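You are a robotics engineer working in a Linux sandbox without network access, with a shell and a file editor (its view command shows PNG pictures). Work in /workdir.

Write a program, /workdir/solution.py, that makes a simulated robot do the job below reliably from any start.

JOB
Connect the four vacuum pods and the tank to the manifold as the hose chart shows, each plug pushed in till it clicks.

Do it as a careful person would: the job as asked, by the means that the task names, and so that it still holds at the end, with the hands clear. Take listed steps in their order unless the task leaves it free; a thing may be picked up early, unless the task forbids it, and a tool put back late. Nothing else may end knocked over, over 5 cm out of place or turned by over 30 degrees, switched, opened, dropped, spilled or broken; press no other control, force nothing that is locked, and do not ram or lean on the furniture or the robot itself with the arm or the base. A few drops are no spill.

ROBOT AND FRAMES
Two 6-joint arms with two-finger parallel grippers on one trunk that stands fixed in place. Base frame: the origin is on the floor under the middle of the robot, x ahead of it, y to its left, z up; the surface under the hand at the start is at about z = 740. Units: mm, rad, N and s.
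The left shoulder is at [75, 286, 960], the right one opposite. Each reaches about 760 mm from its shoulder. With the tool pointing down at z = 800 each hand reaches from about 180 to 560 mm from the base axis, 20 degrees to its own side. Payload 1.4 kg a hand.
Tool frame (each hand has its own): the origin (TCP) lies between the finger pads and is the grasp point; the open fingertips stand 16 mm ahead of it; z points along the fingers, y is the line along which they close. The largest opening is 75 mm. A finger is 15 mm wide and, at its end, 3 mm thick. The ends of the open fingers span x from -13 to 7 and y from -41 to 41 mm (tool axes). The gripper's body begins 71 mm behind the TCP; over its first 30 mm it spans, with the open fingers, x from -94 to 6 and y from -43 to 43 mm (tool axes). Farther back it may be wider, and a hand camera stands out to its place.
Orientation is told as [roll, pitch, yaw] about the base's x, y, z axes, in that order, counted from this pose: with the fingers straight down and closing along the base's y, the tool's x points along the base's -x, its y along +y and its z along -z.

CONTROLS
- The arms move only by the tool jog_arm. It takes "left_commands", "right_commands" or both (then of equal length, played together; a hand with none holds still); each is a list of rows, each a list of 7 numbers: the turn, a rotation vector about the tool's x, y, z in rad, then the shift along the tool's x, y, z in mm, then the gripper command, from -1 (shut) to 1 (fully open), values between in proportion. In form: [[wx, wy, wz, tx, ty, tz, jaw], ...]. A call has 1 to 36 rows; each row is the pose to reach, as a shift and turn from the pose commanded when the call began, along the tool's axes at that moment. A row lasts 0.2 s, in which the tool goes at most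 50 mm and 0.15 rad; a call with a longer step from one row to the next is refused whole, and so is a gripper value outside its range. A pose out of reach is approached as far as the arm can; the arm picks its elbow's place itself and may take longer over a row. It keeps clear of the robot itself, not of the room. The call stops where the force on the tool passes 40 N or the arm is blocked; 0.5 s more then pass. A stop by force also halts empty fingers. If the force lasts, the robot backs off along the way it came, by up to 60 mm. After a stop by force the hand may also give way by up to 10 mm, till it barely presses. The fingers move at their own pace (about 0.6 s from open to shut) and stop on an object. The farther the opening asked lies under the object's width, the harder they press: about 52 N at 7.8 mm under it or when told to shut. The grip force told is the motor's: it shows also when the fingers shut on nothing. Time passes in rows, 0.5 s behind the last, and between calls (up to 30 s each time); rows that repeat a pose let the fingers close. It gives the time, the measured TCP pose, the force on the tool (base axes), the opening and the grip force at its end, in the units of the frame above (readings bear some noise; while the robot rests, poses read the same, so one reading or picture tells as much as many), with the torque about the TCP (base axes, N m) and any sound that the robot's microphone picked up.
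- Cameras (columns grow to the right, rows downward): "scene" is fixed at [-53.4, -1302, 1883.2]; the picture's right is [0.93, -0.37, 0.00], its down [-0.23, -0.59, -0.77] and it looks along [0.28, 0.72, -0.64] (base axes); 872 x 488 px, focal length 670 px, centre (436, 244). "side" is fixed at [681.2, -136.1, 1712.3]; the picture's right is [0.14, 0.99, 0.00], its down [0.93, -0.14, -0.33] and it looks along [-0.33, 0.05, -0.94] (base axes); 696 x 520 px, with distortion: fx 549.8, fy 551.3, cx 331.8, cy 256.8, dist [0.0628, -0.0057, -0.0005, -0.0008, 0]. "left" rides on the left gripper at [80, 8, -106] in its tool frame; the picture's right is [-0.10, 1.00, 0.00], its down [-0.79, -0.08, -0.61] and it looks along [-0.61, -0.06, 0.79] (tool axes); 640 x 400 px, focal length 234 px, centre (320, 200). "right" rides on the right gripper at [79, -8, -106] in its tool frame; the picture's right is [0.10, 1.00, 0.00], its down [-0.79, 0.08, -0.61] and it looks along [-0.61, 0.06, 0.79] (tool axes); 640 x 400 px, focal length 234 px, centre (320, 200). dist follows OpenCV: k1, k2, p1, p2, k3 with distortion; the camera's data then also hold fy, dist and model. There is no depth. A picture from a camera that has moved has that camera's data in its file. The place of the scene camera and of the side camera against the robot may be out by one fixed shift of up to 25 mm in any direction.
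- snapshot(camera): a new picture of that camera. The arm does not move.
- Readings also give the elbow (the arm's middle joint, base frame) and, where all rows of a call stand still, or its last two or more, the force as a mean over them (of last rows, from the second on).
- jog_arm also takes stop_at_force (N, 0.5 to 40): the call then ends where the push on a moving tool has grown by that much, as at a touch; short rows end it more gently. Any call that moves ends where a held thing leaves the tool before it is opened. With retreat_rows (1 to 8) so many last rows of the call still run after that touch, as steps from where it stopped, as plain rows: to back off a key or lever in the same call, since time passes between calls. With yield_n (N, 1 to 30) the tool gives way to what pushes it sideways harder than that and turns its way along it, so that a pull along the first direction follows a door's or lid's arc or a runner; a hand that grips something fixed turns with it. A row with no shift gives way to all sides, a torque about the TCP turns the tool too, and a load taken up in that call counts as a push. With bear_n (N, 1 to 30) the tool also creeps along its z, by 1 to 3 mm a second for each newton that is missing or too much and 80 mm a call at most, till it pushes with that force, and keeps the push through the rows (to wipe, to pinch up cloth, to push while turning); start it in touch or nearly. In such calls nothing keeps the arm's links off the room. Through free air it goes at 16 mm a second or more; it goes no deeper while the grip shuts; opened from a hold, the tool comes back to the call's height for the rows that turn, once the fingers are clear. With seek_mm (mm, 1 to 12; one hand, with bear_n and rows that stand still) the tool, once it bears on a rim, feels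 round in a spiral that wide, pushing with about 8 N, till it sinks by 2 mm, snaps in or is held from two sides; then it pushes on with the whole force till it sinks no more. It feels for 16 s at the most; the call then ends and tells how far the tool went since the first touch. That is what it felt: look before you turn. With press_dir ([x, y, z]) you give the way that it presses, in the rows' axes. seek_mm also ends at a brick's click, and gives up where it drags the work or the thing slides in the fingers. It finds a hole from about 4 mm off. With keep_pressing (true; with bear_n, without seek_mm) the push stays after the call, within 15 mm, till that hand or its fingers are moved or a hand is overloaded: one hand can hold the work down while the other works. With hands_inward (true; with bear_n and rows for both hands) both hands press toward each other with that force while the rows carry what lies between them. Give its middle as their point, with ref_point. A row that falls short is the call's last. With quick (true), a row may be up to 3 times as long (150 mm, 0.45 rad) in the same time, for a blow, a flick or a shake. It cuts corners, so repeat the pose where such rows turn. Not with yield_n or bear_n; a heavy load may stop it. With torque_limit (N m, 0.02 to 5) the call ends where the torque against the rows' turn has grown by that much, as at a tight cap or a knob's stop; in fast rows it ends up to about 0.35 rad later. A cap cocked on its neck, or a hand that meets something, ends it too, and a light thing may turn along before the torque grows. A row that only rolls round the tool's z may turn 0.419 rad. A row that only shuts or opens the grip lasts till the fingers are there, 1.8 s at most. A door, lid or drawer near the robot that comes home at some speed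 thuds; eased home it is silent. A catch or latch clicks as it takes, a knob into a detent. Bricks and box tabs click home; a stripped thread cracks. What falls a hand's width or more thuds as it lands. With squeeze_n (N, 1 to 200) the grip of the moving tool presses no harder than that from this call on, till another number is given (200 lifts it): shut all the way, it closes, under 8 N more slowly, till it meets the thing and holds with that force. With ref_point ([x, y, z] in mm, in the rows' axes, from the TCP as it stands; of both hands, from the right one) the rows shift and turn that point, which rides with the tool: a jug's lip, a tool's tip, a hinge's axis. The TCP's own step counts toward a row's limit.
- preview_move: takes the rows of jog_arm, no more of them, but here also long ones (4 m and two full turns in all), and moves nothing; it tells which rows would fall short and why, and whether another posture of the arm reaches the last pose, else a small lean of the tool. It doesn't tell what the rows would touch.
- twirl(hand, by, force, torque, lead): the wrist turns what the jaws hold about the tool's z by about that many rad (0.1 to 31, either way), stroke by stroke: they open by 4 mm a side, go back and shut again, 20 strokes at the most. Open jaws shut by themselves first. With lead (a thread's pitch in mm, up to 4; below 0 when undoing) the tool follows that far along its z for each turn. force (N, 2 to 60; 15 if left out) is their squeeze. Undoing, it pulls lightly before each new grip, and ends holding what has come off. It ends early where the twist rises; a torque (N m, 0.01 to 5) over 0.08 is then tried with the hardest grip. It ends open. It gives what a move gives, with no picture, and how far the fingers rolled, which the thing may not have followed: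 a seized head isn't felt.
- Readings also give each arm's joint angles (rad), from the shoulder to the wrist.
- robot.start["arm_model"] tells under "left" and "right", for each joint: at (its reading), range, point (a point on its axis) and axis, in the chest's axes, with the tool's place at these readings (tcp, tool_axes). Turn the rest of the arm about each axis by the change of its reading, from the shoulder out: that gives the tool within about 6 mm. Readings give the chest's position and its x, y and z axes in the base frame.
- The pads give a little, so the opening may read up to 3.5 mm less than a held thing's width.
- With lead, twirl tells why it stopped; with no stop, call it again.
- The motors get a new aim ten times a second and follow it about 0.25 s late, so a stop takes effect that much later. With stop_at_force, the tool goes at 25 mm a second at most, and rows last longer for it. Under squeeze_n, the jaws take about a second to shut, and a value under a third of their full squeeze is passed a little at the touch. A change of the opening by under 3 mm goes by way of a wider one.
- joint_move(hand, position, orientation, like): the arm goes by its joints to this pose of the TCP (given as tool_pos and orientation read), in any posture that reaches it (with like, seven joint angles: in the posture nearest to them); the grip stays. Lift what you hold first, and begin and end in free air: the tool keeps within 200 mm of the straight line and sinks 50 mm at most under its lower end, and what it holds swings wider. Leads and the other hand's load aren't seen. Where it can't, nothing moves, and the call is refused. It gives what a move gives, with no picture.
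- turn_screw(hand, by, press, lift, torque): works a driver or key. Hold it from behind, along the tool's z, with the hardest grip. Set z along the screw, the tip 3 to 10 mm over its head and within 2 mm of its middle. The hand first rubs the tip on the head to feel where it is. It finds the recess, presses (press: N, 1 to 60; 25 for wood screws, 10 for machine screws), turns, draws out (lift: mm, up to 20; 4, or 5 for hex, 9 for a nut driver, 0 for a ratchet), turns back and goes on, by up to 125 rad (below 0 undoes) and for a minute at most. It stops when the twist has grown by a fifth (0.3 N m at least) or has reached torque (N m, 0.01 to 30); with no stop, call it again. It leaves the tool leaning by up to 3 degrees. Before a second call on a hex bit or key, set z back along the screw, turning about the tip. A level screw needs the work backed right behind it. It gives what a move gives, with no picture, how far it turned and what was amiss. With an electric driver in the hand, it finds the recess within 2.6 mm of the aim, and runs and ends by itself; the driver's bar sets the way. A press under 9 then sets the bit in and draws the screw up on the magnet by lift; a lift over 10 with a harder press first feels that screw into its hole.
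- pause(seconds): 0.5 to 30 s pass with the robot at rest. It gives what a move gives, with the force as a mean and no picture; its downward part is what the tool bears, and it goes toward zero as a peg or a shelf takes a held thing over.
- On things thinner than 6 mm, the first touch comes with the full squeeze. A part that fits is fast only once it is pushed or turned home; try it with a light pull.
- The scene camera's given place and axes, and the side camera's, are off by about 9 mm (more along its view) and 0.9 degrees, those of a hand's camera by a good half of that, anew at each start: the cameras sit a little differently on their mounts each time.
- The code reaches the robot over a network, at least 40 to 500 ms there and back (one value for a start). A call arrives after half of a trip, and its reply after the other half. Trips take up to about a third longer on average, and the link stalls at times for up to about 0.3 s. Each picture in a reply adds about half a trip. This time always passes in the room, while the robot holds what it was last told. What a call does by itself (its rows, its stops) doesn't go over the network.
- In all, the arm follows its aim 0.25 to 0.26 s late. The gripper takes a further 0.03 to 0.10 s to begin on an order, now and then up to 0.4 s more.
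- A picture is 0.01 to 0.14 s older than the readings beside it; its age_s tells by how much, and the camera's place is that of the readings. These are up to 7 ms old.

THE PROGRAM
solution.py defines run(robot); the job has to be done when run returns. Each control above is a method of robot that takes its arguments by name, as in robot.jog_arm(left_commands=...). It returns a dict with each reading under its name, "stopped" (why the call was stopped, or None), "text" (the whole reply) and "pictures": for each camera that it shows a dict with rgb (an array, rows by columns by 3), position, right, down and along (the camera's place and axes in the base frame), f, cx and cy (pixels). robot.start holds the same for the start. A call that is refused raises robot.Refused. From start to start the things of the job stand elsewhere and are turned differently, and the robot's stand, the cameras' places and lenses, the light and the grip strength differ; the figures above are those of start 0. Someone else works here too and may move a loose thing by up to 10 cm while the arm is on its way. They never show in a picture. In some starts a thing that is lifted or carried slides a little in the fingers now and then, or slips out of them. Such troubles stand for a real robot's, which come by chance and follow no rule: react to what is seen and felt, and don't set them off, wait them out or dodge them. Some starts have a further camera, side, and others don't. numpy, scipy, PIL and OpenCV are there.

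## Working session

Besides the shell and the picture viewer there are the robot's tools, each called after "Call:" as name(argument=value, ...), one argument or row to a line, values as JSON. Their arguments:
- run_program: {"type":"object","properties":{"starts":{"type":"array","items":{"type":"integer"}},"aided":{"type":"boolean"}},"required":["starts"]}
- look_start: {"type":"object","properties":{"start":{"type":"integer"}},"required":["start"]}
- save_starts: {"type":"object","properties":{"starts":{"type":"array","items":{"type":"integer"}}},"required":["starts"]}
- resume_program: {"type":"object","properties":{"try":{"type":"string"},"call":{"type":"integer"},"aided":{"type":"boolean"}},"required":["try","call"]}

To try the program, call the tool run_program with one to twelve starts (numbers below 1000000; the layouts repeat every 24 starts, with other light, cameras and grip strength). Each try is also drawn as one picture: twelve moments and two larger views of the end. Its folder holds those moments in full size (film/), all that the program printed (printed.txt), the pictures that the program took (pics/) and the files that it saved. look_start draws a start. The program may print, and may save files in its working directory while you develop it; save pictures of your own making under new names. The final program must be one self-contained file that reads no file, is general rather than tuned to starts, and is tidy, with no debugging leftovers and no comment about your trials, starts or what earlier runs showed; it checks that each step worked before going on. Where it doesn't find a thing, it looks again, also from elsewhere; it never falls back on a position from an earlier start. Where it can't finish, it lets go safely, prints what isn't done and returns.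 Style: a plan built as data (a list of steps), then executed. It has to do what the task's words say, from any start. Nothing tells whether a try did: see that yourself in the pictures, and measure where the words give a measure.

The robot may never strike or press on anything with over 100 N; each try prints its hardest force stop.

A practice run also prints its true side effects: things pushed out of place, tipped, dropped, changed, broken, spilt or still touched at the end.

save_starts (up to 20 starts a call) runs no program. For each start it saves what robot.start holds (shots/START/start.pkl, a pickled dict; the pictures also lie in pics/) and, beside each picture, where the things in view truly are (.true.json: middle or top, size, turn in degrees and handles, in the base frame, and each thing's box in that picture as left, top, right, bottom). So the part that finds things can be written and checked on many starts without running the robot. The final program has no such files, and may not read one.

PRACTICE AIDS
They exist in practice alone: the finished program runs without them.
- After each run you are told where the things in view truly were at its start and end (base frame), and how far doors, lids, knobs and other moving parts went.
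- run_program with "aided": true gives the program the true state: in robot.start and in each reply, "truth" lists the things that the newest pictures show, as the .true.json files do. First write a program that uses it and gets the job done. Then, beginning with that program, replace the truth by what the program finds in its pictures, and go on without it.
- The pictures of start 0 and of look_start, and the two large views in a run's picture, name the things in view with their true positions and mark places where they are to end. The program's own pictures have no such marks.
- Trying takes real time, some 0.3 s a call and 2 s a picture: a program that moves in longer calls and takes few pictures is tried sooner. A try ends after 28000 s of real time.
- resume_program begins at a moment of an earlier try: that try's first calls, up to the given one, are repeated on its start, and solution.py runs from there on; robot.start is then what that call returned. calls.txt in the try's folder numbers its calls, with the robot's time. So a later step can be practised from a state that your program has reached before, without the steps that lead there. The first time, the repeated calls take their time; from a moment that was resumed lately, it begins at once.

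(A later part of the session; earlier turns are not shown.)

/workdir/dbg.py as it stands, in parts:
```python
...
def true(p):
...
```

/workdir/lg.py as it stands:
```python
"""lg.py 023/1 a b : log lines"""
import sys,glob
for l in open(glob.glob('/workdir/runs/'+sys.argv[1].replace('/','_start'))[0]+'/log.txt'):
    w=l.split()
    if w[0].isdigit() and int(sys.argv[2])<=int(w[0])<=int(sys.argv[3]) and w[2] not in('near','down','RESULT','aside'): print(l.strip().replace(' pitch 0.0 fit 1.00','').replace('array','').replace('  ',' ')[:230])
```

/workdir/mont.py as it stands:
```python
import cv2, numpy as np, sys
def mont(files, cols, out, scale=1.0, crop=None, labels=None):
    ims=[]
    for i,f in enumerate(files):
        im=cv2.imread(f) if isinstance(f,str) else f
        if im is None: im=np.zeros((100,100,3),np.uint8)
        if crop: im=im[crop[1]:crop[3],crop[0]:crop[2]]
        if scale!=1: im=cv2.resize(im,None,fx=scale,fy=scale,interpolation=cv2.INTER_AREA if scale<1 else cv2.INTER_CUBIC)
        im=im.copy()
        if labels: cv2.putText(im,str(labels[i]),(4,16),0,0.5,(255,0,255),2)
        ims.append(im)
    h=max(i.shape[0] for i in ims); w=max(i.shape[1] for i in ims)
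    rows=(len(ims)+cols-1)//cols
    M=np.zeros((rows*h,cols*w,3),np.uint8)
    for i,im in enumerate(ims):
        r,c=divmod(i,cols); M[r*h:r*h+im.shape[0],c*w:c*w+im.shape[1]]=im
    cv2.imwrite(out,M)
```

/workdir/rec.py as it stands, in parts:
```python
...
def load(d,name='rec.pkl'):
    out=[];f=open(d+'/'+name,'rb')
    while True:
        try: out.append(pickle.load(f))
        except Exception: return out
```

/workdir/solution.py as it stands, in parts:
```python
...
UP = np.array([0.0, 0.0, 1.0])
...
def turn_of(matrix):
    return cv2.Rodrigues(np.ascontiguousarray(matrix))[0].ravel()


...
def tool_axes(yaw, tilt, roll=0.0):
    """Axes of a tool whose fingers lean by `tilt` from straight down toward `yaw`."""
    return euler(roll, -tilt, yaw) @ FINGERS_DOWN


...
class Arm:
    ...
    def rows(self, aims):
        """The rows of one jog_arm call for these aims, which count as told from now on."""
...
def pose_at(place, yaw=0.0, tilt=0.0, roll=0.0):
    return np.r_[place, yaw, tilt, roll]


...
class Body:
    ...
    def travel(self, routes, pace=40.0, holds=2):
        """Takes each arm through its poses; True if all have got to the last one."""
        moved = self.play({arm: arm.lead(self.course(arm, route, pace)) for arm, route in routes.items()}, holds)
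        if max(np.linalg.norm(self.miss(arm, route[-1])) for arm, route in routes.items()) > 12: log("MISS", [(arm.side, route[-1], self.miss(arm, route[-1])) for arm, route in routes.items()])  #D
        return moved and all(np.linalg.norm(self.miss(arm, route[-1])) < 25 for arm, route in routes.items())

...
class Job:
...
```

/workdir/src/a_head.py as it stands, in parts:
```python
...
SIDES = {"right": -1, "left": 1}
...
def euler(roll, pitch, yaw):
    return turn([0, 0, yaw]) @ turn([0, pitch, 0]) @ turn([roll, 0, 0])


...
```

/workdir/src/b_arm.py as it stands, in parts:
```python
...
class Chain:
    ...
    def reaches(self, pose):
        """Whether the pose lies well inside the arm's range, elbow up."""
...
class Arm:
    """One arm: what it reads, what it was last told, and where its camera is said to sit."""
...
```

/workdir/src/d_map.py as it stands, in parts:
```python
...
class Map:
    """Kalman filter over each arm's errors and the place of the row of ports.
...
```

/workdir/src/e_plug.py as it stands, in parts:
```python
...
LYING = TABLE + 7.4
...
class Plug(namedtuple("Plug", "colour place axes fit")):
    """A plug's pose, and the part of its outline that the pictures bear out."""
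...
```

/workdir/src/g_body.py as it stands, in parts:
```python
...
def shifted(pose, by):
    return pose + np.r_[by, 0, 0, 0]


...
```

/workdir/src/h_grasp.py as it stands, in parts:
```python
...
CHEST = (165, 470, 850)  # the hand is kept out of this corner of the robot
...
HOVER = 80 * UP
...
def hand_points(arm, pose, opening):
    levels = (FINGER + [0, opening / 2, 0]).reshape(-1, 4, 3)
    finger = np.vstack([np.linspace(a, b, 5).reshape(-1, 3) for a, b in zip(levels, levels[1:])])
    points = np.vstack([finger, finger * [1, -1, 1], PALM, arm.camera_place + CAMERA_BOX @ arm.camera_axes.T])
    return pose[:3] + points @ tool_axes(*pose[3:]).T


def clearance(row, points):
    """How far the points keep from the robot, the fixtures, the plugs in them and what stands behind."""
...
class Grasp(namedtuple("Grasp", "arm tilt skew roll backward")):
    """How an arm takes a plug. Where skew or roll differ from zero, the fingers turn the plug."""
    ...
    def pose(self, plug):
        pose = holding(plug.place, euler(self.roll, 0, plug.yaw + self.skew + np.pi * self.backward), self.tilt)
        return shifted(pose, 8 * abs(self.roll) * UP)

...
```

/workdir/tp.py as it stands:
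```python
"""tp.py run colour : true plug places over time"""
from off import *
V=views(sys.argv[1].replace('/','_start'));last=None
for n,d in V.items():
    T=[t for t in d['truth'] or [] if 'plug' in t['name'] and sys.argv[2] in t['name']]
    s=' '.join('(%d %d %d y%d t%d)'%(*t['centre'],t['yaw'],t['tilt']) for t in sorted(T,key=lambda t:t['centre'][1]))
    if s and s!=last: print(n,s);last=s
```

View /workdir/v/a.png

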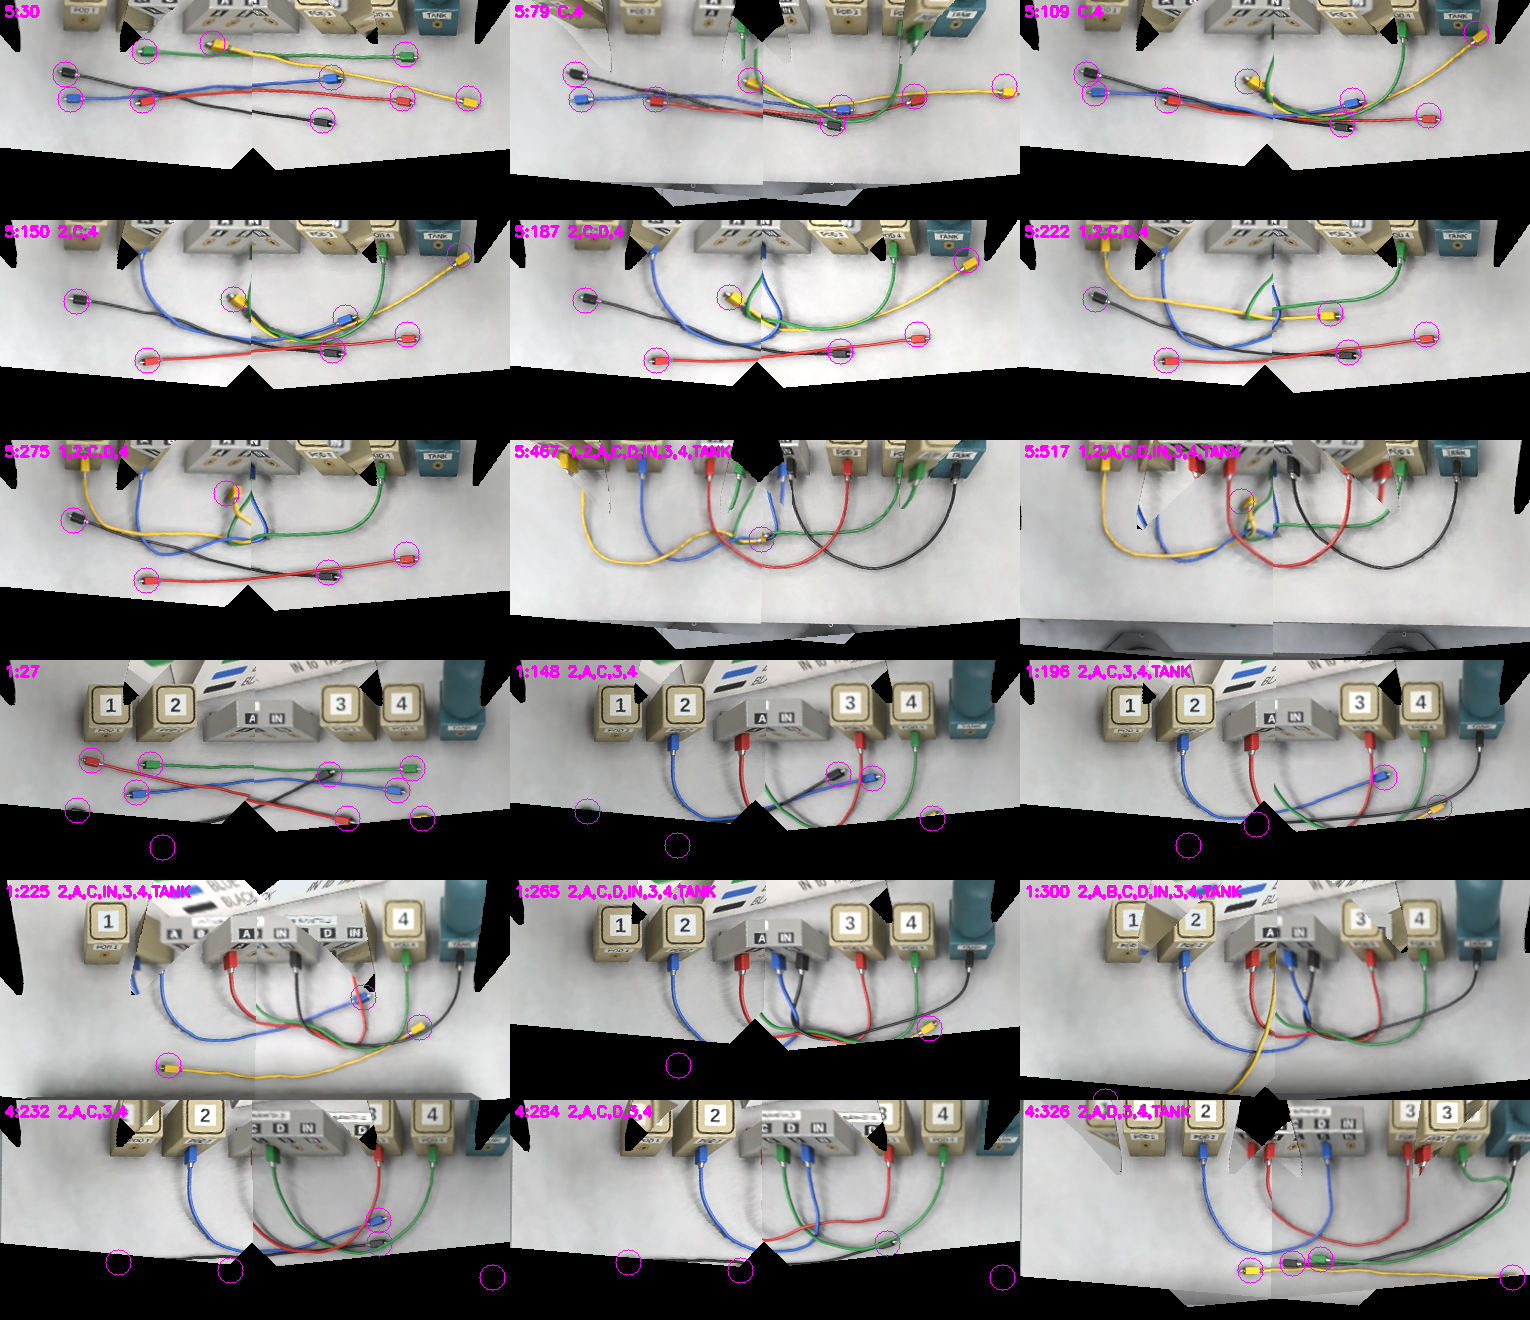

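```bash
cd /workdir && python - <<'E'
import re,glob,numpy as np
R=[]
for f in glob.glob('runs/024*/log.txt'):
    for l in open(f):
        m=re.search(r' low (\w+) \[(.*?)\] yaw \S+ pitch (\S+) fit (\S+) (\S+) TRUE \S+ \S+ (\S+) t(\d+)',l)
        if m and float(m[4])>.4 and m[3]!='0.0': R.append((float(m[3]),int(m[7])-90,float(m[4]),float(m[2].split()[2])-int(m[6])))
R=np.array(R);e=R[:,0]-R[:,1];print(len(R),'pitch err mean %.1f sd %.1f'%(e.mean(),e.std()),np.percentile(e,[2,10,50,90,98]));print(R[(abs(R[:,0])>6)|(abs(R[:,1])>5)].round(1).tolist())
print('z err',np.percentile(R[:,3],[2,10,50,90,98]))
E
cat lay2.py | head -20; python - <<'E'
import json,glob
for s in range(24):
    f=glob.glob(f'/workdir/shots/{s}/pics/*scene*.true.json')
    if not f: print(s,'none');continue
    T=json.load(open(f[0]));T=T if isinstance(T,list) else T.get('things',T)
    P=[(t['name'].split()[0][:3],*map(int,t['centre'])) for t in T if 'plug' in t['name']]
    print(s,sorted(P,key=lambda p:p[1])[:3],[p for p in P if p[3]>752])
E
```

```text
151 pitch err mean 2.0 sd 4.9 [-6.7  0.4  1.8  3.6 10.1]
[[10.3, 8.0, 0.8, 2.6], [1.2, 14.0, 0.8, 2.9], [3.6, -38.0, 0.6, 8.9], [-8.2, -9.0, 0.8, -0.4], [-4.6, -7.0, 0.9, -1.1], [-7.9, -11.0, 0.9, -0.8], [-3.8, -7.0, 0.8, 0.2], [-5.5, -7.0, 1.0, -2.0], [-11.4, -14.0, 0.8, 1.6], [-4.4, -7.0, 0.9, -1.6], [9.2, -4.0, 0.8, -4.0], [9.0, -4.0, 0.9, -3.6], [-7.5, 0.0, 0.7, -1.2], [-6.7, 0.0, 0.4, -0.3], [6.3, 0.0, 0.7, -3.3], [6.7, 0.0, 0.8, -0.6], [7.0, 0.0, 0.8, -0.1], [-4.4, -7.0, 0.9, -1.3], [3.1, -7.0, 0.6, 3.5], [0.7, 30.0, 0.7, 2.6]]
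z err [-3.2 -1.5  0.4  4.6  7.3]
import json,glob,numpy as np,pickle
out={}
for s in range(24):
    A={}
    for f in glob.glob(f'/workdir/shots/{s}/pics/*.true.json'):
        T=json.load(open(f))['things']
        for t in T: A[(t['name'],tuple(t['centre']))]=t
    o='';D={}
    for c in('green','blue','red','black','yellow'):
        E=sorted([t['centre'] for t in A.values() if t['name']==c+' hose plug'],key=lambda p:-p[1]);M=[t for t in A.values() if t['name']==c+' hose'][0]
        o+=' '+c[0:3]
        for e in E:
            h=min(M['corners'],key=lambda k:np.linalg.norm(np.array(k)-e));yaw=np.degrees(np.arctan2(e[1]-h[1],e[0]-h[0]));o+=' (%d,%4d,%4d%s)'%(e[0],e[1],yaw,'' if e[2]<750 else ' z%d'%e[2]);D.setdefault(c,[]).append((e,yaw))
    print('%2d'%s,o);out[s]=D
pickle.dump(out,open('lay.pkl','wb'))
0 [('yel', 246, 185, 747), ('yel', 285, -337, 747), ('red', 330, 63, 748)] []
1 [('yel', 206, 176, 747), ('red', 263, -194, 747), ('yel', 264, -345, 747)] []
2 [('yel', 268, 226, 747), ('bla', 325, 349, 747), ('yel', 333, -293, 747)] []
3 [('yel', 184, 120, 747), ('red', 292, 196, 747), ('yel', 299, -391, 747)] []
4 [('yel', 225, -484, 747), ('yel', 250, 38, 747), ('bla', 256, 263, 747)] []
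5 [('bla', 340, -145, 747), ('red', 379, 216, 749), ('blu', 382, 359, 747)] []
6 [('yel', 256, -274, 747), ('yel', 258, 250, 747), ('red', 357, -389, 747)] []
7 [('yel', 263, 116, 747), ('yel', 269, -407, 747), ('bla', 308, 238, 747)] []
8 [('yel', 233, -270, 747), ('yel', 236, 254, 747), ('bla', 309, 205, 747)] []
9 [('yel', 288, 168, 747), ('bla', 314, -189, 747), ('red', 343, -373, 747)] []
10 [('yel', 255, 107, 747), ('bla', 318, 383, 747), ('bla', 350, -139, 747)] []
11 [('yel', 237, -228, 747), ('yel', 254, 295, 747), ('red', 291, -339, 747)] []
12 [('yel', 199, 183, 747), ('yel', 241, -339, 747), ('bla', 265, 335, 747)] []
13 [('bla', 256, -321, 748), ('bla', 262, 191, 747), ('yel', 285, -402, 747)] []
14 [('yel', 267, 224, 747), ('yel', 280, -300, 747), ('red', 333, -362, 747)] [('bla', 506, -85, 811)]
15 [('yel', 310, 112, 747), ('yel', 345, -410, 747), ('bla', 361, 395, 747)] []
16 [('yel', 242, 91, 747), ('bla', 258, 182, 747), ('yel', 260, -432, 747)] []
17 [('bla', 251, 159, 747), ('yel', 274, -494, 747), ('yel', 303, 28, 747)] []
18 [('yel', 249, 133, 747), ('yel', 284, -390, 747), ('red', 294, 200, 748)] []
19 [('yel', 217, 161, 747), ('yel', 236, -362, 747), ('red', 330, -345, 747)] []
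20 [('yel', 244, 251, 747), ('yel', 254, -273, 747), ('bla', 293, -90, 747)] []
21 [('yel', 250, -342, 747), ('yel', 317, 177, 747), ('bla', 344, -307, 747)] []
22 [('bla', 239, -193, 748), ('yel', 262, 85, 747), ('red', 267, -356, 748)] []
23 [('yel', 186, -205, 747), ('yel', 213, 318, 747), ('bla', 225, 434, 747)] []
```

```bash
cd /workdir && cat t18.py t9.py; python lg.py 024/1 10 30 | cut -c1-250;  python lg.py 024/1 255 300 | grep 'seen\|option\|MOVE'| cut -c1-250
```

```text
from off import *
import pickle
st=pickle.load(open('shots/0/start.pkl','rb'));R,L=[Arm(st,s) for s in SIDES]
print(np.degrees(R.chain.low),np.degrees(R.chain.high))
m=Map();m.state[36:]=[600,0,0]
for yaw in(-60,-90,-115):
    print('yaw',yaw,' columns y=+150..-500 step 25; R: #plain42 +plain35 s skew/roll 42, t 35 | vertical f/b/B both || left arm')
    for x in range(480,179,-30):
        a=b=c=''
        for y in range(150,-501,-25):
            p=Plug('red',np.array([x,y,LYING]),euler(0,0,np.radians(yaw)),1)
            def ok(arm,t,plain): return find_grasp(m,[Grasp(arm,t,s,r,False) for s in((0,) if plain else(.42,-.42)) for r in((0,) if plain else(0,.3,-.3))],p)
            a+='#' if ok(R,TANK_LEAN,1) else '+' if ok(R,LEAN,1) else 's' if ok(R,TANK_LEAN,0) else 't' if ok(R,LEAN,0) else '.'
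            f=any(Grasp(R,t,0,0,False).suits(m,p,4) for t in(0,.15,.35));k=any(Grasp(R,t,0,0,True).suits(m,p,4) for t in(0,.15,.35))
            b+='B' if f and k else 'f' if f else 'b' if k else '.'
            c+='+' if ok(L,LEAN,1) else 't' if ok(L,LEAN,0) else 'f' if Grasp(L,.15,0,0,False).suits(m,p,4) else '.'
        print(x,a,'|',b,'||',c)
print('    ^150  ^0  ^-100   ^-300   ^-500')
"""t9.py run:n ... planner on recorded vantage views"""
from off import *
import pickle
st=pickle.load(open('shots/0/start.pkl','rb'));arms=[Arm(st,s) for s in SIDES]
CH={'green':('POD 4','C'),'blue':('POD 2','D'),'red':('POD 3','A'),'black':('TANK','IN'),'yellow':('POD 1','B')}
plan=[Step(c,a,b) for c,(p,q) in CH.items() for a,b in((p,q),(q,p))]
for a in sys.argv[1:]:
  r,ns=a.split(':');V=views(r.replace('/','_start'))
  for n in map(int,ns.split(',')):
    ms=[max(m for m in V if m<=n+1 and V[m]['gap']>70)]
    while max([m for m in V if m<ms[-1]])>=ms[-1]-2 and V[max([m for m in V if m<ms[-1]])]['gap']>70 and len(ms)<6: ms.append(max([m for m in V if m<ms[-1]]))
    vs=[mkview(V[m]) for m in ms if V[m]['tool_axes'][0,2]<.3];m=vs[0].map;t=time.time()
    G={p:plugging_grasps(arms,m,p) for p in PORTS};b=Bench(m,G,arms,[])
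    for v in vs: b.add(v,{s.colour for s in plan if s.port not in m.filled})
    print(r,n,len(vs),'views %.1fs'%(time.time()-t))
    for s in [s for s in plan if s.port not in m.filled and(s.port not in MANIFOLD or s.other_port in m.filled)]:
        t=time.time();a=b.plugging(s);c=b.best_move(s,45);e=b.ends(s)[0]
        print('  ',s.colour,s.port,e and '(%d %d %d f%.2f)'%(*e.place[:2],np.degrees(e.yaw),e.fit),a and '%.1f%s'%(a.cost,a.grasps[0].arm.side[0]),'|',c and('direct' if c.by is None else '%.1f %s (%d %d) %s t%.1f%s by %d %d %d'%(c.cost,type(c.thing).__name__,*c.thing.place[:2],c.grasps[0].arm.side[0],c.grasps[0].tilt,'b'*c.grasps[0].backward,*c.by[:2],np.degrees(c.by[3]))),'%.1fs'%(time.time()-t))
12 15 chart [('ybrygbkrgk', 28), ('bygybrkrgk', 1), ('ybyrgbkrgk', 1)]
15 25 seen red (375 317 71 0.71) (261 -192 -105 0.82); yellow (262 -345 -85 0.82); green (370 200 85 0.68) (361 -322 -91 0.67); blue (312 228 95 0.77) (319 -292 -100 0.71); black (276 347 80 0.80) (350 -157 -69 0.73)
18 30 seen red (377 315 75 0.76) (261 -192 -105 0.82); yellow (262 -345 -85 0.82); green (370 200 85 0.68) (363 -318 -89 0.74); blue (312 228 95 0.77) (320 -288 -95 0.82); black (276 347 80 0.80) (350 -157 -69 0.73)
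21 34 seen red (377 315 75 0.76) (261 -192 -105 0.82); yellow (201 167 86 0.73) (262 -345 -85 0.82); green (370 200 85 0.68) (363 -318 -89 0.74); blue (312 228 95 0.77) (320 -288 -95 0.82); black (273 347 75 0.81) (350 -157 -69 0.
24 39 seen green (371 201 85 0.67) (362 -324 -89 0.65); red (375 318 71 0.71) (262 -192 -105 0.80); blue (313 228 95 0.77) (320 -294 -100 0.72); black (275 346 80 0.80) (352 -158 -65 0.74); yellow (206 137 95 0.60) (263 -346 -85 0
27 44 seen green (371 201 85 0.67) (363 -319 -89 0.76); red (377 316 75 0.77) (262 -192 -105 0.80); blue (313 228 95 0.77) (320 -287 -95 0.81); black (275 346 80 0.80) (352 -158 -65 0.74); yellow (206 137 95 0.60) (263 -346 -85 0.
27 44 option POD 4 0.00 6 Plug None
27 44 MOVE green POD 4 right Plug green [ 363.0 -319.0 747.4] yaw -89.2 pitch 0.0 fit 0.76 0.00
29 50 high green [ 368.0 -325.0 747.4] yaw -89.2 pitch 0.0 fit 0.79 (0.6108652381980153, 0, 0, False)
262 427 seen yellow (208 166 86 0.65) (283 -338 -60 0.78)
265 431 seen yellow (208 166 86 0.65) (284 -334 -60 0.80)
265 431 option B 35.45 6 Plug None
265 431 MOVE yellow B right Plug yellow [ 284.0 -334.0 747.4] yaw -60.0 pitch 0.0 fit 0.80 35.45
288 469 seen yellow
291 473 seen yellow
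294 476 seen yellow
297 480 seen yellow
```

```bash
cd /workdir && cat > t32.py <<'E'
from off import *
import pickle
st=pickle.load(open('shots/0/start.pkl','rb'));R,L=[Arm(st,s) for s in SIDES]
print(np.degrees(L.chain.low),np.degrees(L.chain.high),L.chain.points.round())
m=Map();m.state[36:]=[600,0,0]
ys=range(-100,451,50);print(' '*26,'  '.join('%4d'%y for y in ys))
for yaw in(90,-90,55,-55,0):
  for tilt in(-.3,0,.15,.5):
    for lean in(0,.3,.5):
      o=''
      for y in ys:
        best=None
        for x in range(300,159,-10):
            p=Plug('red',np.array([x,y,LYING]),euler(0,0,np.radians(yaw)),1)
            g=Grasp(L,tilt,0,lean*np.sign(yaw),False);pose=g.pose(p)
            if L.chain.reaches(pose) and L.chain.reaches(shifted(pose,HOVER)):
                best=(x,'*' if clearance(m,hand_points(L,pose,28))>6 else ' ') if best is None or 1 else best
                if best[1]=='*': ok=x
        o+='%4s  '%(best[0] if best else '-')
      print('yaw %4d tilt %5.2f lean %.1f'%(yaw,tilt,lean),o,'chest',ok)
E
python t32.py; ls exp; cat exp/common.py | head -40; cat build.py
```

```text
[-148.00  -88.00    2.00  -88.00    2.00 -118.00] [173.00 118.00 175.00  88.00 178.00 118.00] [[  60.00  300.00  919.00]
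 [  75.00  286.00  960.00]
 [ 124.00  240.00 1215.00]
 [ 308.00   68.00 1222.00]
 [ 338.00   41.00 1148.00]
 [ 309.00   68.00 1112.00]]
                           -100   -50     0    50   100   150   200   250   300   350   400   450
yaw   90 tilt -0.30 lean 0.0    -     -     -     -     -   220   220   200   160   160   160   160   chest 240
yaw   90 tilt -0.30 lean 0.3    -     -     -     -     -   160   160   160   160   160   160   160   chest 210
yaw   90 tilt -0.30 lean 0.5    -     -     -     -   230   160   160   160   160   160   160   160   chest 200
yaw   90 tilt  0.00 lean 0.0    -     -     -     -     -     -   200     -     -     -   160   160   chest 240
yaw   90 tilt  0.00 lean 0.3    -     -     -     -     -   260   160   160   160     -   160   160   chest 210
yaw   90 tilt  0.00 lean 0.5    -     -     -     -     -   200   160   160   160   160   160   160   chest 190
yaw   90 tilt  0.15 lean 0.0    -     -     -     -     -     -   270   210   210   200   170   160   chest 240
yaw   90 tilt  0.15 lean 0.3    -     -     -     -     -     -   200   160   160   160   160   160   chest 210
yaw   90 tilt  0.15 lean 0.5    -     -     -     -     -   260   160   160   160   160   160   160   chest 190
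yaw   90 tilt  0.50 lean 0.0    -     -     -     -     -     -     -     -   200   210   220   210   chest 240
yaw   90 tilt  0.50 lean 0.3    -     -     -     -     -     -     -   260   160   160   160   160   chest 220
yaw   90 tilt  0.50 lean 0.5    -     -     -     -     -     -   300   200   160   160   160   160   chest 200
yaw  -90 tilt -0.30 lean 0.0    -   160   160   160   160   160   160   160   160   200   220   220   chest 240
yaw  -90 tilt -0.30 lean 0.3    -     -   160   160   160   160   160   160   160   160   160   160   chest 220
yaw  -90 tilt -0.30 lean 0.5    -     -   160   160   160   160   160   160   160   160   160   160   chest 210
yaw  -90 tilt  0.00 lean 0.0  160   160   160   160   160   160   160   180   210   210   200     -   chest 240
yaw  -90 tilt  0.00 lean 0.3  160   160   160   160   160   160   160     -   160   160   160   260   chest 260
yaw  -90 tilt  0.00 lean 0.5  160   160   160   160   160   160   160   160   160   160   160   200   chest 200
yaw  -90 tilt  0.15 lean 0.0  160   160   160   160   160   160   170   200   210   210   270     -   chest 270
yaw  -90 tilt  0.15 lean 0.3  160   160   160   160   160   160   160   160   160   160   200     -   chest 210
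yaw  -90 tilt  0.15 lean 0.5  160   160   160   160   160   160   160   160   160   160   160   260   chest 260
yaw  -90 tilt  0.50 lean 0.0  160   160   160   160   170   210   220   210   200     -     -     -   chest 240
yaw  -90 tilt  0.50 lean 0.3  160   160   160   160   160   160   160   160   160   260     -     -   chest 260
yaw  -90 tilt  0.50 lean 0.5  160   160   160   160   160   160   160   160   160   200   300     -   chest 300
yaw   55 tilt -0.30 lean 0.0  220   190   160   160   160   160   160   160   160   160   160   160   chest 200
yaw   55 tilt -0.30 lean 0.3  200   170   160   160   160   160   160   160   160   160   160   160   chest 190
yaw   55 tilt -0.30 lean 0.5  180   160   160   160   160   160   160   160   160   160   160   160   chest 190
yaw   55 tilt  0.00 lean 0.0  270   240   210   180   160   160   170   190   180   160   160   160   chest 260
yaw   55 tilt  0.00 lean 0.3  240   210   180   160   160   160   160   160   160   160   160   160   chest 210
yaw   55 tilt  0.00 lean 0.5    -   180   160   160   160   160   160   160   160   160   160   160   chest 200
yaw   55 tilt  0.15 lean 0.0  300   270   240   210   180   160   170   200   210   200   170   160   chest 280
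yaw   55 tilt  0.15 lean 0.3    -   240   210   180   160   160   160   160   160   160   160   160   chest 250
yaw   55 tilt  0.15 lean 0.5    -     -   170   160   160   160   160   160   160   160   160   160   chest 230
yaw   55 tilt  0.50 lean 0.0    -     -     -   300   260   230   190   210   250   270   270   240   chest 230
yaw   55 tilt  0.50 lean 0.3    -     -     -   260   230   190   160   160   160   200   210   210   chest 290
yaw   55 tilt  0.50 lean 0.5    -     -     -     -   190   160   160   160   160   160   170   180   chest 280
yaw  -55 tilt -0.30 lean 0.0    -   160   160   160   160   160   160   160   160   160   160   160   chest 220
yaw  -55 tilt -0.30 lean 0.3    -   160   160   160   160   160   160   160   160   160   160   160   chest 200
yaw  -55 tilt -0.30 lean 0.5  160   160   160   160   160   160   160   160   160   160   160   160   chest 190
yaw  -55 tilt  0.00 lean 0.0  160   160   160   160   160   160   160   160   180   190   170   160   chest 230
yaw  -55 tilt  0.00 lean 0.3  160   160   160   160   160   160   160   160   160   160   160   160   chest 210
yaw  -55 tilt  0.00 lean 0.5  160   160   160   160   160   160   160   160   160   160   160   160   chest 190
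yaw  -55 tilt  0.15 lean 0.0  160   160   160   160   160   160   170   200   210   200   170   160   chest 240
yaw  -55 tilt  0.15 lean 0.3  160   160   160   160   160   160   160   160   160   160   160   160   chest 220
yaw  -55 tilt  0.15 lean 0.5  160   160   160   160   160   160   160   160   160   160   160   160   chest 200
yaw  -55 tilt  0.50 lean 0.0  160   160   160   160   190   240   270   270   250   210   190   230   chest 260
yaw  -55 tilt  0.50 lean 0.3  160   160   160   160   190   210   210   200   160   160   160   190   chest 240
yaw  -55 tilt  0.50 lean 0.5  160   160   160   160   170   180   170   160   160   160   160   160   chest 210
yaw    0 tilt -0.30 lean 0.0  160   160   160   160   160   160   160   160   160   160   160   160   chest 180
yaw    0 tilt -0.30 lean 0.3  160   160   160   160   160   160   160   160   160   160   160   160   chest 180
yaw    0 tilt -0.30 lean 0.5  160   160   160   160   160   160   160   160   160   160   160   160   chest 180
yaw    0 tilt  0.00 lean 0.0  160   160   160   160   160   160   160   160   170   160   160   160   chest 280
yaw    0 tilt  0.00 lean 0.3  160   160   160   160   160   160   160   160   170   160   160   160   chest 280
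yaw    0 tilt  0.00 lean 0.5  160   160   160   160   160   160   160   160   170   160   160   160   chest 280
yaw    0 tilt  0.15 lean 0.0  160   160   160   160   160   160   170   200   210   200   170   160   chest 280
yaw    0 tilt  0.15 lean 0.3  160   160   160   160   160   160   170   200   210   200   170   160   chest 280
yaw    0 tilt  0.15 lean 0.5  160   160   160   160   160   160   170   200   210   200   170   160   chest 280
yaw    0 tilt  0.50 lean 0.0  160   160   160   160   160   190   270   290   300   290   270   190   chest 280
yaw    0 tilt  0.50 lean 0.3  160   160   160   160   160   190   270   290   300   290   270   190   chest 280
yaw    0 tilt  0.50 lean 0.5  160   160   160   160   160   190   270   290   300   290   270   190   chest 280
common.py
push1.py
push2.py
push3.py

# ---- experiment
def truth_plug(job, arm):
    r = job.body.robot; p = job.body.pose(arm)[:3]
    return min([t for t in r.truth if 'plug' in t['name']], key=lambda t: np.linalg.norm(np.array(t['centre']) - p))

def rel(job, arm, port):
    import dbg
    t = truth_plug(job, arm); x, y = dbg.G['row']
    return np.array(t['centre']) - [x - 22, y + PORTS[port], 772], t['tilt']

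def report(job, arm, port, tag):
    r = job.body.robot.last; s = arm.side
    d, t = rel(job, arm, port)
    log(tag, 'rel %d %d %d t%d' % (*d, t), np.array(r[s + '_tool_pos']), np.array(r[s + '_orientation']) * 57.3, 'F', np.array(r[s + '_contact_force']), r.get('heard') or '', (r['stopped'] or '')[-110:-50])

def align(job, arm, port, gap, err=(0, 0), tilt=90):
    body = job.body
    for _ in range(4):
        d, t = rel(job, arm, port); pose = body.pose(arm)
        miss = d - [-gap, *err]
        if abs(miss[0]) < 3 and np.abs(miss[1:]).max() < 1.1 and abs(t - tilt) < 1: break
        goal = shifted(pose, -miss); goal[3] = job.map.yaw; goal[5] = 0
        goal[4] = np.clip(goal[4] - np.radians(t - tilt), 0.45, 0.78)
        body.go(arm, goal)

def pull(job, arm, port, base, per):
    body = job.body
    for f in (5, 10, 14, 18):
        if rel(job, arm, port)[0][0] < 0.5: break
        body.play({arm: [base - f * per, base - f * per, base - 0.3 * f * per, base]})
    d, t = rel(job, arm, port)
    if d[0] > -10: body.go(arm, shifted(body.pose(arm), [-14 - d[0], 0, 0]))

def setup(robot):
    robot = begin(robot); job = Job(robot); body = job.body
    plan = [s for s in job.make_plan() if s.port != 'TANK']
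    for _ in range(3):
        move = job.choose(plan); arm = move.grasps[0].arm; job.tries[move.step] += 1
        if move.spot: continue
"""build.py [final]: joins src/*.py into solution.py"""
import glob,sys,re
final='final' in sys.argv
parts=[open(f).read().strip('\n') for f in sorted(glob.glob('/workdir/src/*.py'))]
text='\n\n\n'.join(parts)+'\n'
if final: text=''.join(l for l in text.splitlines(True) if not l.rstrip().endswith('#D'))
else: text=text.replace('\nSIDES =',"\nimport sys; sys.path.insert(0,'/workdir')\nfrom dbg import begin,log,show,true,keep_view,unseated\nSIDES =",1)
compile(text,'solution.py','exec');open('/workdir/solution.py','w').write(text);print(len(text.splitlines()),'lines')
```

```bash
cd /workdir && python build.py && cat > exp/reach.py <<'E'

def run(robot):
    job=Job(robot);L=job.arms[1]
    L.opening=28
    job.body.travel({L:[pose_at([330,200,900])],job.arms[0]:[pose_at([270,-400,1020])]})
    o,oa=L.chain.pose(L.aim)
    first=True
    for y in(0,120,180,300):
      for yaw,tilt in((-90,.15),(-90,-.2),(90,-.2),(55,0),(-55,0),(0,-.35)):
        out=[]
        for lean in(0,.3,.55,.7):
            g=Grasp(L,tilt,0,lean*np.sign(yaw),False)
            xs=[300,300]+list(range(260,149,-5));rows=[]
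            for k,x in enumerate(xs):
                pose=shifted(g.pose(Plug('red',np.array([x,y,LYING]),euler(0,0,np.radians(yaw)),1)),60*UP*(k==0))
                rows.append(np.r_[turn_of(oa.T@tool_axes(*pose[3:])),(pose[:3]-o)@oa,-.25].tolist())
            try: r=robot.preview_move(left_commands=rows)
            except robot.Refused as e: print('ref',e);continue
            if first or lean==.55 and yaw==-90 and tilt>0: print(r['text'][:900],{k:v for k,v in r.items() if k!='text'});first=False
            import pickle;pickle.dump((y,yaw,tilt,lean,xs,r['text']),open('reach.pkl','ab'))
E
cat exp/reach.py >> solution.py
```

```text
1480 lines
```

Call:
run_program(
  starts=[1],
  aided=true,
)

```text
start 1: the program ran to its end; ended at 32 s after 97 calls; force stops 0; side effects: none; picture: runs/025_start1/film.png
truly, at the start (base frame, mm): red hose middle [320.0, 62.0, 747.0]; red hose plug middle [379.0, 317.0, 747.0], turned 80.0 degrees; red hose plug middle [263.0, -194.0, 747.0], turned -96.0 degrees; yellow hose middle [235.0, -84.0, 744.0]; yellow hose plug middle [206.0, 176.0, 747.0], turned 34.0 degrees; yellow hose plug middle [264.0, -345.0, 747.0], turned 155.0 degrees; green hose middle [366.0, -62.0, 744.0]; green hose plug middle [372.0, 199.0, 747.0], turned 100.0 degrees; green hose plug middle [363.0, -324.0, 747.0], turned 71.0 degrees; blue hose middle [333.0, -34.0, 744.0]; blue hose plug middle [315.0, 227.0, 747.0], turned 73.0 degrees; blue hose plug middle [320.0, -294.0, 747.0], turned 120.0 degrees; black hose middle [277.0, 89.0, 745.0]; black hose plug middle [279.0, 345.0, 747.0], turned 168.0 degrees; black hose plug middle [351.0, -158.0, 751.0], turned 22.0 degrees; hose chart middle [632.0, -49.0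, 873.0], turned -78.0 degrees
truly, at the end (base frame, mm): red hose middle [320.0, 62.0, 747.0]; red hose plug middle [379.0, 317.0, 747.0], turned 80.0 degrees; red hose plug middle [263.0, -194.0, 747.0], turned -96.0 degrees; yellow hose middle [235.0, -84.0, 744.0]; yellow hose plug middle [206.0, 176.0, 747.0], turned 34.0 degrees; yellow hose plug middle [264.0, -345.0, 747.0], turned 155.0 degrees; green hose middle [366.0, -62.0, 744.0]; green hose plug middle [372.0, 199.0, 747.0], turned 100.0 degrees; green hose plug middle [363.0, -324.0, 747.0], turned 71.0 degrees; blue hose middle [333.0, -34.0, 744.0]; blue hose plug middle [315.0, 227.0, 747.0], turned 73.0 degrees; blue hose plug middle [320.0, -294.0, 747.0], turned 120.0 degrees; black hose middle [277.0, 89.0, 745.0]; black hose plug middle [279.0, 345.0, 747.0], turned 168.0 degrees; black hose plug middle [351.0, -158.0, 751.0], turned 22.0 degrees; hose chart middle [632.0, -49.0, 873.0], turned -78.0 degrees
 hose', 'centre': [320.0, 62.0, 747.0], 'corners': [[267.0, -173.0, 747.0], [267.0, -173.0, 747.0], [374.0, 297.0, 747.0], [374.0, 297.0, 747.0]], 'top_z': 751.0}, {'name': 'red hose plug', 'centre': [379.0, 317.0, 747.0], 'size': [15.0, 15.0, 46.0], 'yaw': 80.0, 'tilt': 90, 'foot_top_z': [740.0, 755.0]}, {'name': 'red hose plug', 'centre': [263.0, -194.0, 747.0], 'size': [15.0, 15.0, 46.0], 'yaw': -96.0, 'tilt': 90, 'foot_top_z': [740.0, 755.0]}, {'name': 'yellow hose', 'centre': [235.0, -84.0, 744.0], 'corners': [[209.0, 155.0, 747.0], [262.0, -324.0, 747.0], [262.0, -324.0, 747.0], [209.0, 155.0, 747.0]], 'top_z': 747.0}, {'name': 'yellow hose plug', 'centre': [206.0, 176.0, 747.0], 'size': [15.0, 15.0, 46.0], 'yaw': 34.0, 'tilt': 90, 'foot_top_z': [740.0, 755.0]}, {'name': 'yellow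 hose plug', 'centre': [264.0, -345.0, 747.0], 'size': [15.0, 15.0, 46.0], 'yaw': 155.0, 'tilt': 90, 'foot_top_z': [740.0, 755.0]}, {'name': 'green hose', 'centre': [366.0, -62.0, 744.0], 'corners': [[372.0, 179.0, 747.0], [363.0, -303.0, 747.0], [363.0, -303.0, 747.0], [372.0, 179.0, 747.0]], 'top_z': 747.0}, {'name': 'green hose plug', 'centre': [372.0, 199.0, 747.0], 'size': [15.0, 15.0, 46.0], 'yaw': 100.0, 'tilt': 90, 'foot_top_z': [740.0, 755.0]}, {'name': 'green hose plug', 'centre': [363.0, -324.0, 747.0], 'size': [15.0, 15.0, 46.0], 'yaw': 71.0, 'tilt': 90, 'foot_top_z': [740.0, 755.0]}, {'name': 'blue hose', 'centre': [333.0, -34.0, 744.0], 'corners': [[317.0, 206.0, 747.0], [323.0, -273.0, 747.0], [323.0, -273.0, 747.0], [317.0, 206.0, 747.0]], 'top_z': 747.0}, {'name': 'blue hose plug', 'centre': [315.0, 227.0, 747.0], 'size': [15.0, 15.0, 46.0], 'yaw': 73.0, 'tilt': 90, 'foot_top_z': [740.0, 755.0]}, {'name': 'blue hose plug', 'centre': [320.0, -294.0, 747.0], 'size': [15.0, 15.0, 46.0], 'yaw': 120.0, 'tilt': 90, 'foot_top_z': [740.0, 755.0]}, {'name': 'black hose', 'centre': [277.0, 89.0, 745.0], 'corners': [[275.0, 325.0, 748.0], [344.0, -139.0, 750.0], [344.0, -139.0, 750.0], [275.0, 325.0, 748.0]], 'top_z': 750.0}, {'name': 'black hose plug', 'centre': [279.0, 345.0, 747.0], 'size': [15.0, 15.0, 46.0], 'yaw': 168.0, 'tilt': 90, 'foot_top_z': [740.0, 755.0]}, {'name': 'black hose plug', 'centre': [351.0, -158.0, 751.0], 'size': [15.0, 15.0, 46.0], 'yaw': 22.0, 'tilt': 93, 'foot_top_z': [741.0, 761.0]}, {'name': 'hose chart', 'centre': [632.0, -49.0, 873.0], 'size': [420.0, 193.0, 265.0], 'yaw': -78.0, 'tilt': 0, 'foot_top_z': [740.0, 1005.0]}], 'pictures': {}}
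```

```bash
cd /workdir && python - <<'E'
import pickle,re
f=open('runs/025_start1/reach.pkl','rb');R=[]
while 1:
    try:R.append(pickle.load(f))
    except EOFError:break
for k in(0,1,30): print(R[k][:4],R[k][5][:700].split('truth')[0]);print()
E
```

```text
(0, -90, 0.15, 0) left hand would fall short: row 15, 16, 17, 18, 19, 20, 21, 22, 23, 24, 25 (row 15: the arm would meet the robot's body; short by 7.0 mm and 0.0 rad; no clear posture reaches the last pose from here)

(0, -90, 0.15, 0.3) left hand would fall short: row 19, 20, 21, 22, 23, 24, 25 (row 19: the arm would meet the robot's body; short by 4.0 mm and 0.0 rad; no clear posture reaches the last pose from here)

(120, -90, -0.2, 0.55) left hand would fall short: row 21, 22, 23, 24, 25 (row 21: the arm would meet the robot's body; short by 6.0 mm and 0.0 rad; no clear posture reaches the last pose from here)
```

```bash
cd /workdir && cat > t33.py <<'E'
from off import *
import pickle,re
st=pickle.load(open('shots/0/start.pkl','rb'));_,L=[Arm(st,s) for s in SIDES]
f=open('runs/025_start1/reach.pkl','rb');R=[]
while 1:
    try:R.append(pickle.load(f))
    except EOFError:break
o=''
for y,yaw,tilt,lean,xs,t in R:
    m=re.search(r'\(row (\d+): (.*?); short by (\S+) mm',t.split('truth')[0])
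    if m:
        x=xs[int(m[1])-1]+float(m[3]);pose=Grasp(L,tilt,0,lean*np.sign(yaw),False).pose(Plug('red',np.array([x,y,LYING]),euler(0,0,np.radians(yaw)),1))
        o+='  %3d %-4s c%3d'%(x,'body' if 'body' in m[2] else 'rng',(np.abs(hand_points(L,pose,28))-CHEST).max(1).min())
    else: o+='  --- ---- ----'
    if lean==.7: print('y %3d yaw %3d tilt %5.2f'%(y,yaw,tilt),o);o=''
E
python t33.py
```

```text
y   0 yaw -90 tilt  0.15   207 body c-20  184 body c -8  170 body c-13  307 rng  c124
y   0 yaw -90 tilt -0.20   207 body c-20  190 body c-17  343 rng  c154  365 rng  c181
y   0 yaw  90 tilt -0.20   326 rng  c 99  319 rng  c111  309 rng  c120  300 rng  c116
y   0 yaw  55 tilt  0.00   200 body c-20  183 body c -7  327 rng  c122  371 rng  c182
y   0 yaw -55 tilt  0.00   200 body c-20  183 body c -7  172 body c-11  168 body c-14
y   0 yaw   0 tilt -0.35   --- ---- ----  --- ---- ----  --- ---- ----  --- ---- ----
y 120 yaw -90 tilt  0.15   207 body c-20  184 body c -8  170 body c-13  164 body c-18
y 120 yaw -90 tilt -0.20   207 body c-20  190 body c-17  176 body c-12  311 rng  c127
y 120 yaw  90 tilt -0.20   246 rng  c 19  196 rng  c-11  176 body c-12  169 body c-14
y 120 yaw  55 tilt  0.00   200 body c-20  183 body c -7  173 body c-10  307 rng  c118
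y 120 yaw -55 tilt  0.00   200 body c-20  183 body c -7  172 body c-11  168 body c-14
y 120 yaw   0 tilt -0.35   --- ---- ----  --- ---- ----  --- ---- ----  --- ---- ----
y 180 yaw -90 tilt  0.15   207 body c-20  184 body c -8  170 body c-13  164 body c-18
y 180 yaw -90 tilt -0.20   207 body c-20  189 body c-18  176 body c-12  169 body c-14
y 180 yaw  90 tilt -0.20   207 body c-20  189 body c-18  176 body c-12  169 body c-14
y 180 yaw  55 tilt  0.00   200 body c-20  183 body c -7  173 body c-10  168 body c-14
y 180 yaw -55 tilt  0.00   200 body c-20  183 body c -7  172 body c-11  168 body c-14
y 180 yaw   0 tilt -0.35   --- ---- ----  --- ---- ----  --- ---- ----  --- ---- ----
y 300 yaw -90 tilt  0.15   207 body c-20  184 body c -8  170 body c-13  164 body c-18
y 300 yaw -90 tilt -0.20   207 body c-20  189 body c-18  176 body c-12  169 body c-14
y 300 yaw  90 tilt -0.20   207 body c-20  189 body c-18  175 body c-13  168 body c-15
y 300 yaw  55 tilt  0.00   200 body c-20  183 body c -7  173 body c-10  168 body c-14
y 300 yaw -55 tilt  0.00   200 body c-20  183 body c -7  172 body c-11  167 body c-15
y 300 yaw   0 tilt -0.35   --- ---- ----  --- ---- ----  --- ---- ----  --- ---- ----
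```

```bash
cd /workdir && python tv.py 024/14:30,56,79,131,157,212,238,262,323,425 024/17:18,93,146,411,484 024/20:21,50,242 && python tp.py 024/14 black | cut -c1-200 | head -20
```

```text
9 (506 -85 811 y90 t112) (367 390 747 y168 t90)
38 (506 -85 811 y90 t112) (367 390 747 y167 t90)
40 (506 -83 810 y90 t112) (366 390 747 y170 t90)
43 (506 -83 810 y90 t112) (366 390 747 y166 t90)
52 (506 -83 810 y90 t112) (366 390 747 y165 t90)
64 (506 -83 810 y90 t111) (366 391 747 y170 t90)
66 (483 -70 748 y-36 t88) (366 391 747 y51 t90)
69 (480 -70 748 y-34 t87) (366 389 747 y-87 t90)
78 (481 -71 748 y-31 t89) (366 389 747 y-109 t90)
87 (481 -71 748 y-31 t89) (366 389 747 y-107 t90)
89 (460 -70 749 y-35 t83) (366 389 747 y171 t90)
92 (455 -69 747 y-43 t90) (368 395 747 y-132 t90)
101 (457 -67 748 y-44 t89) (370 410 747 y61 t90)
110 (457 -67 748 y-44 t89) (370 410 747 y63 t90)
112 (457 -67 748 y-44 t88) (370 410 747 y67 t90)
115 (457 -67 748 y-44 t88) (370 410 747 y70 t90)
124 (456 -67 748 y-45 t87) (370 410 747 y68 t90)
139 (456 -67 748 y-45 t88) (370 410 748 y68 t91)
141 (476 -172 748 y-69 t88) (395 24 804 y25 t92)
144 (476 -171 748 y-23 t88) (411 -10 769 y4 t92)
```

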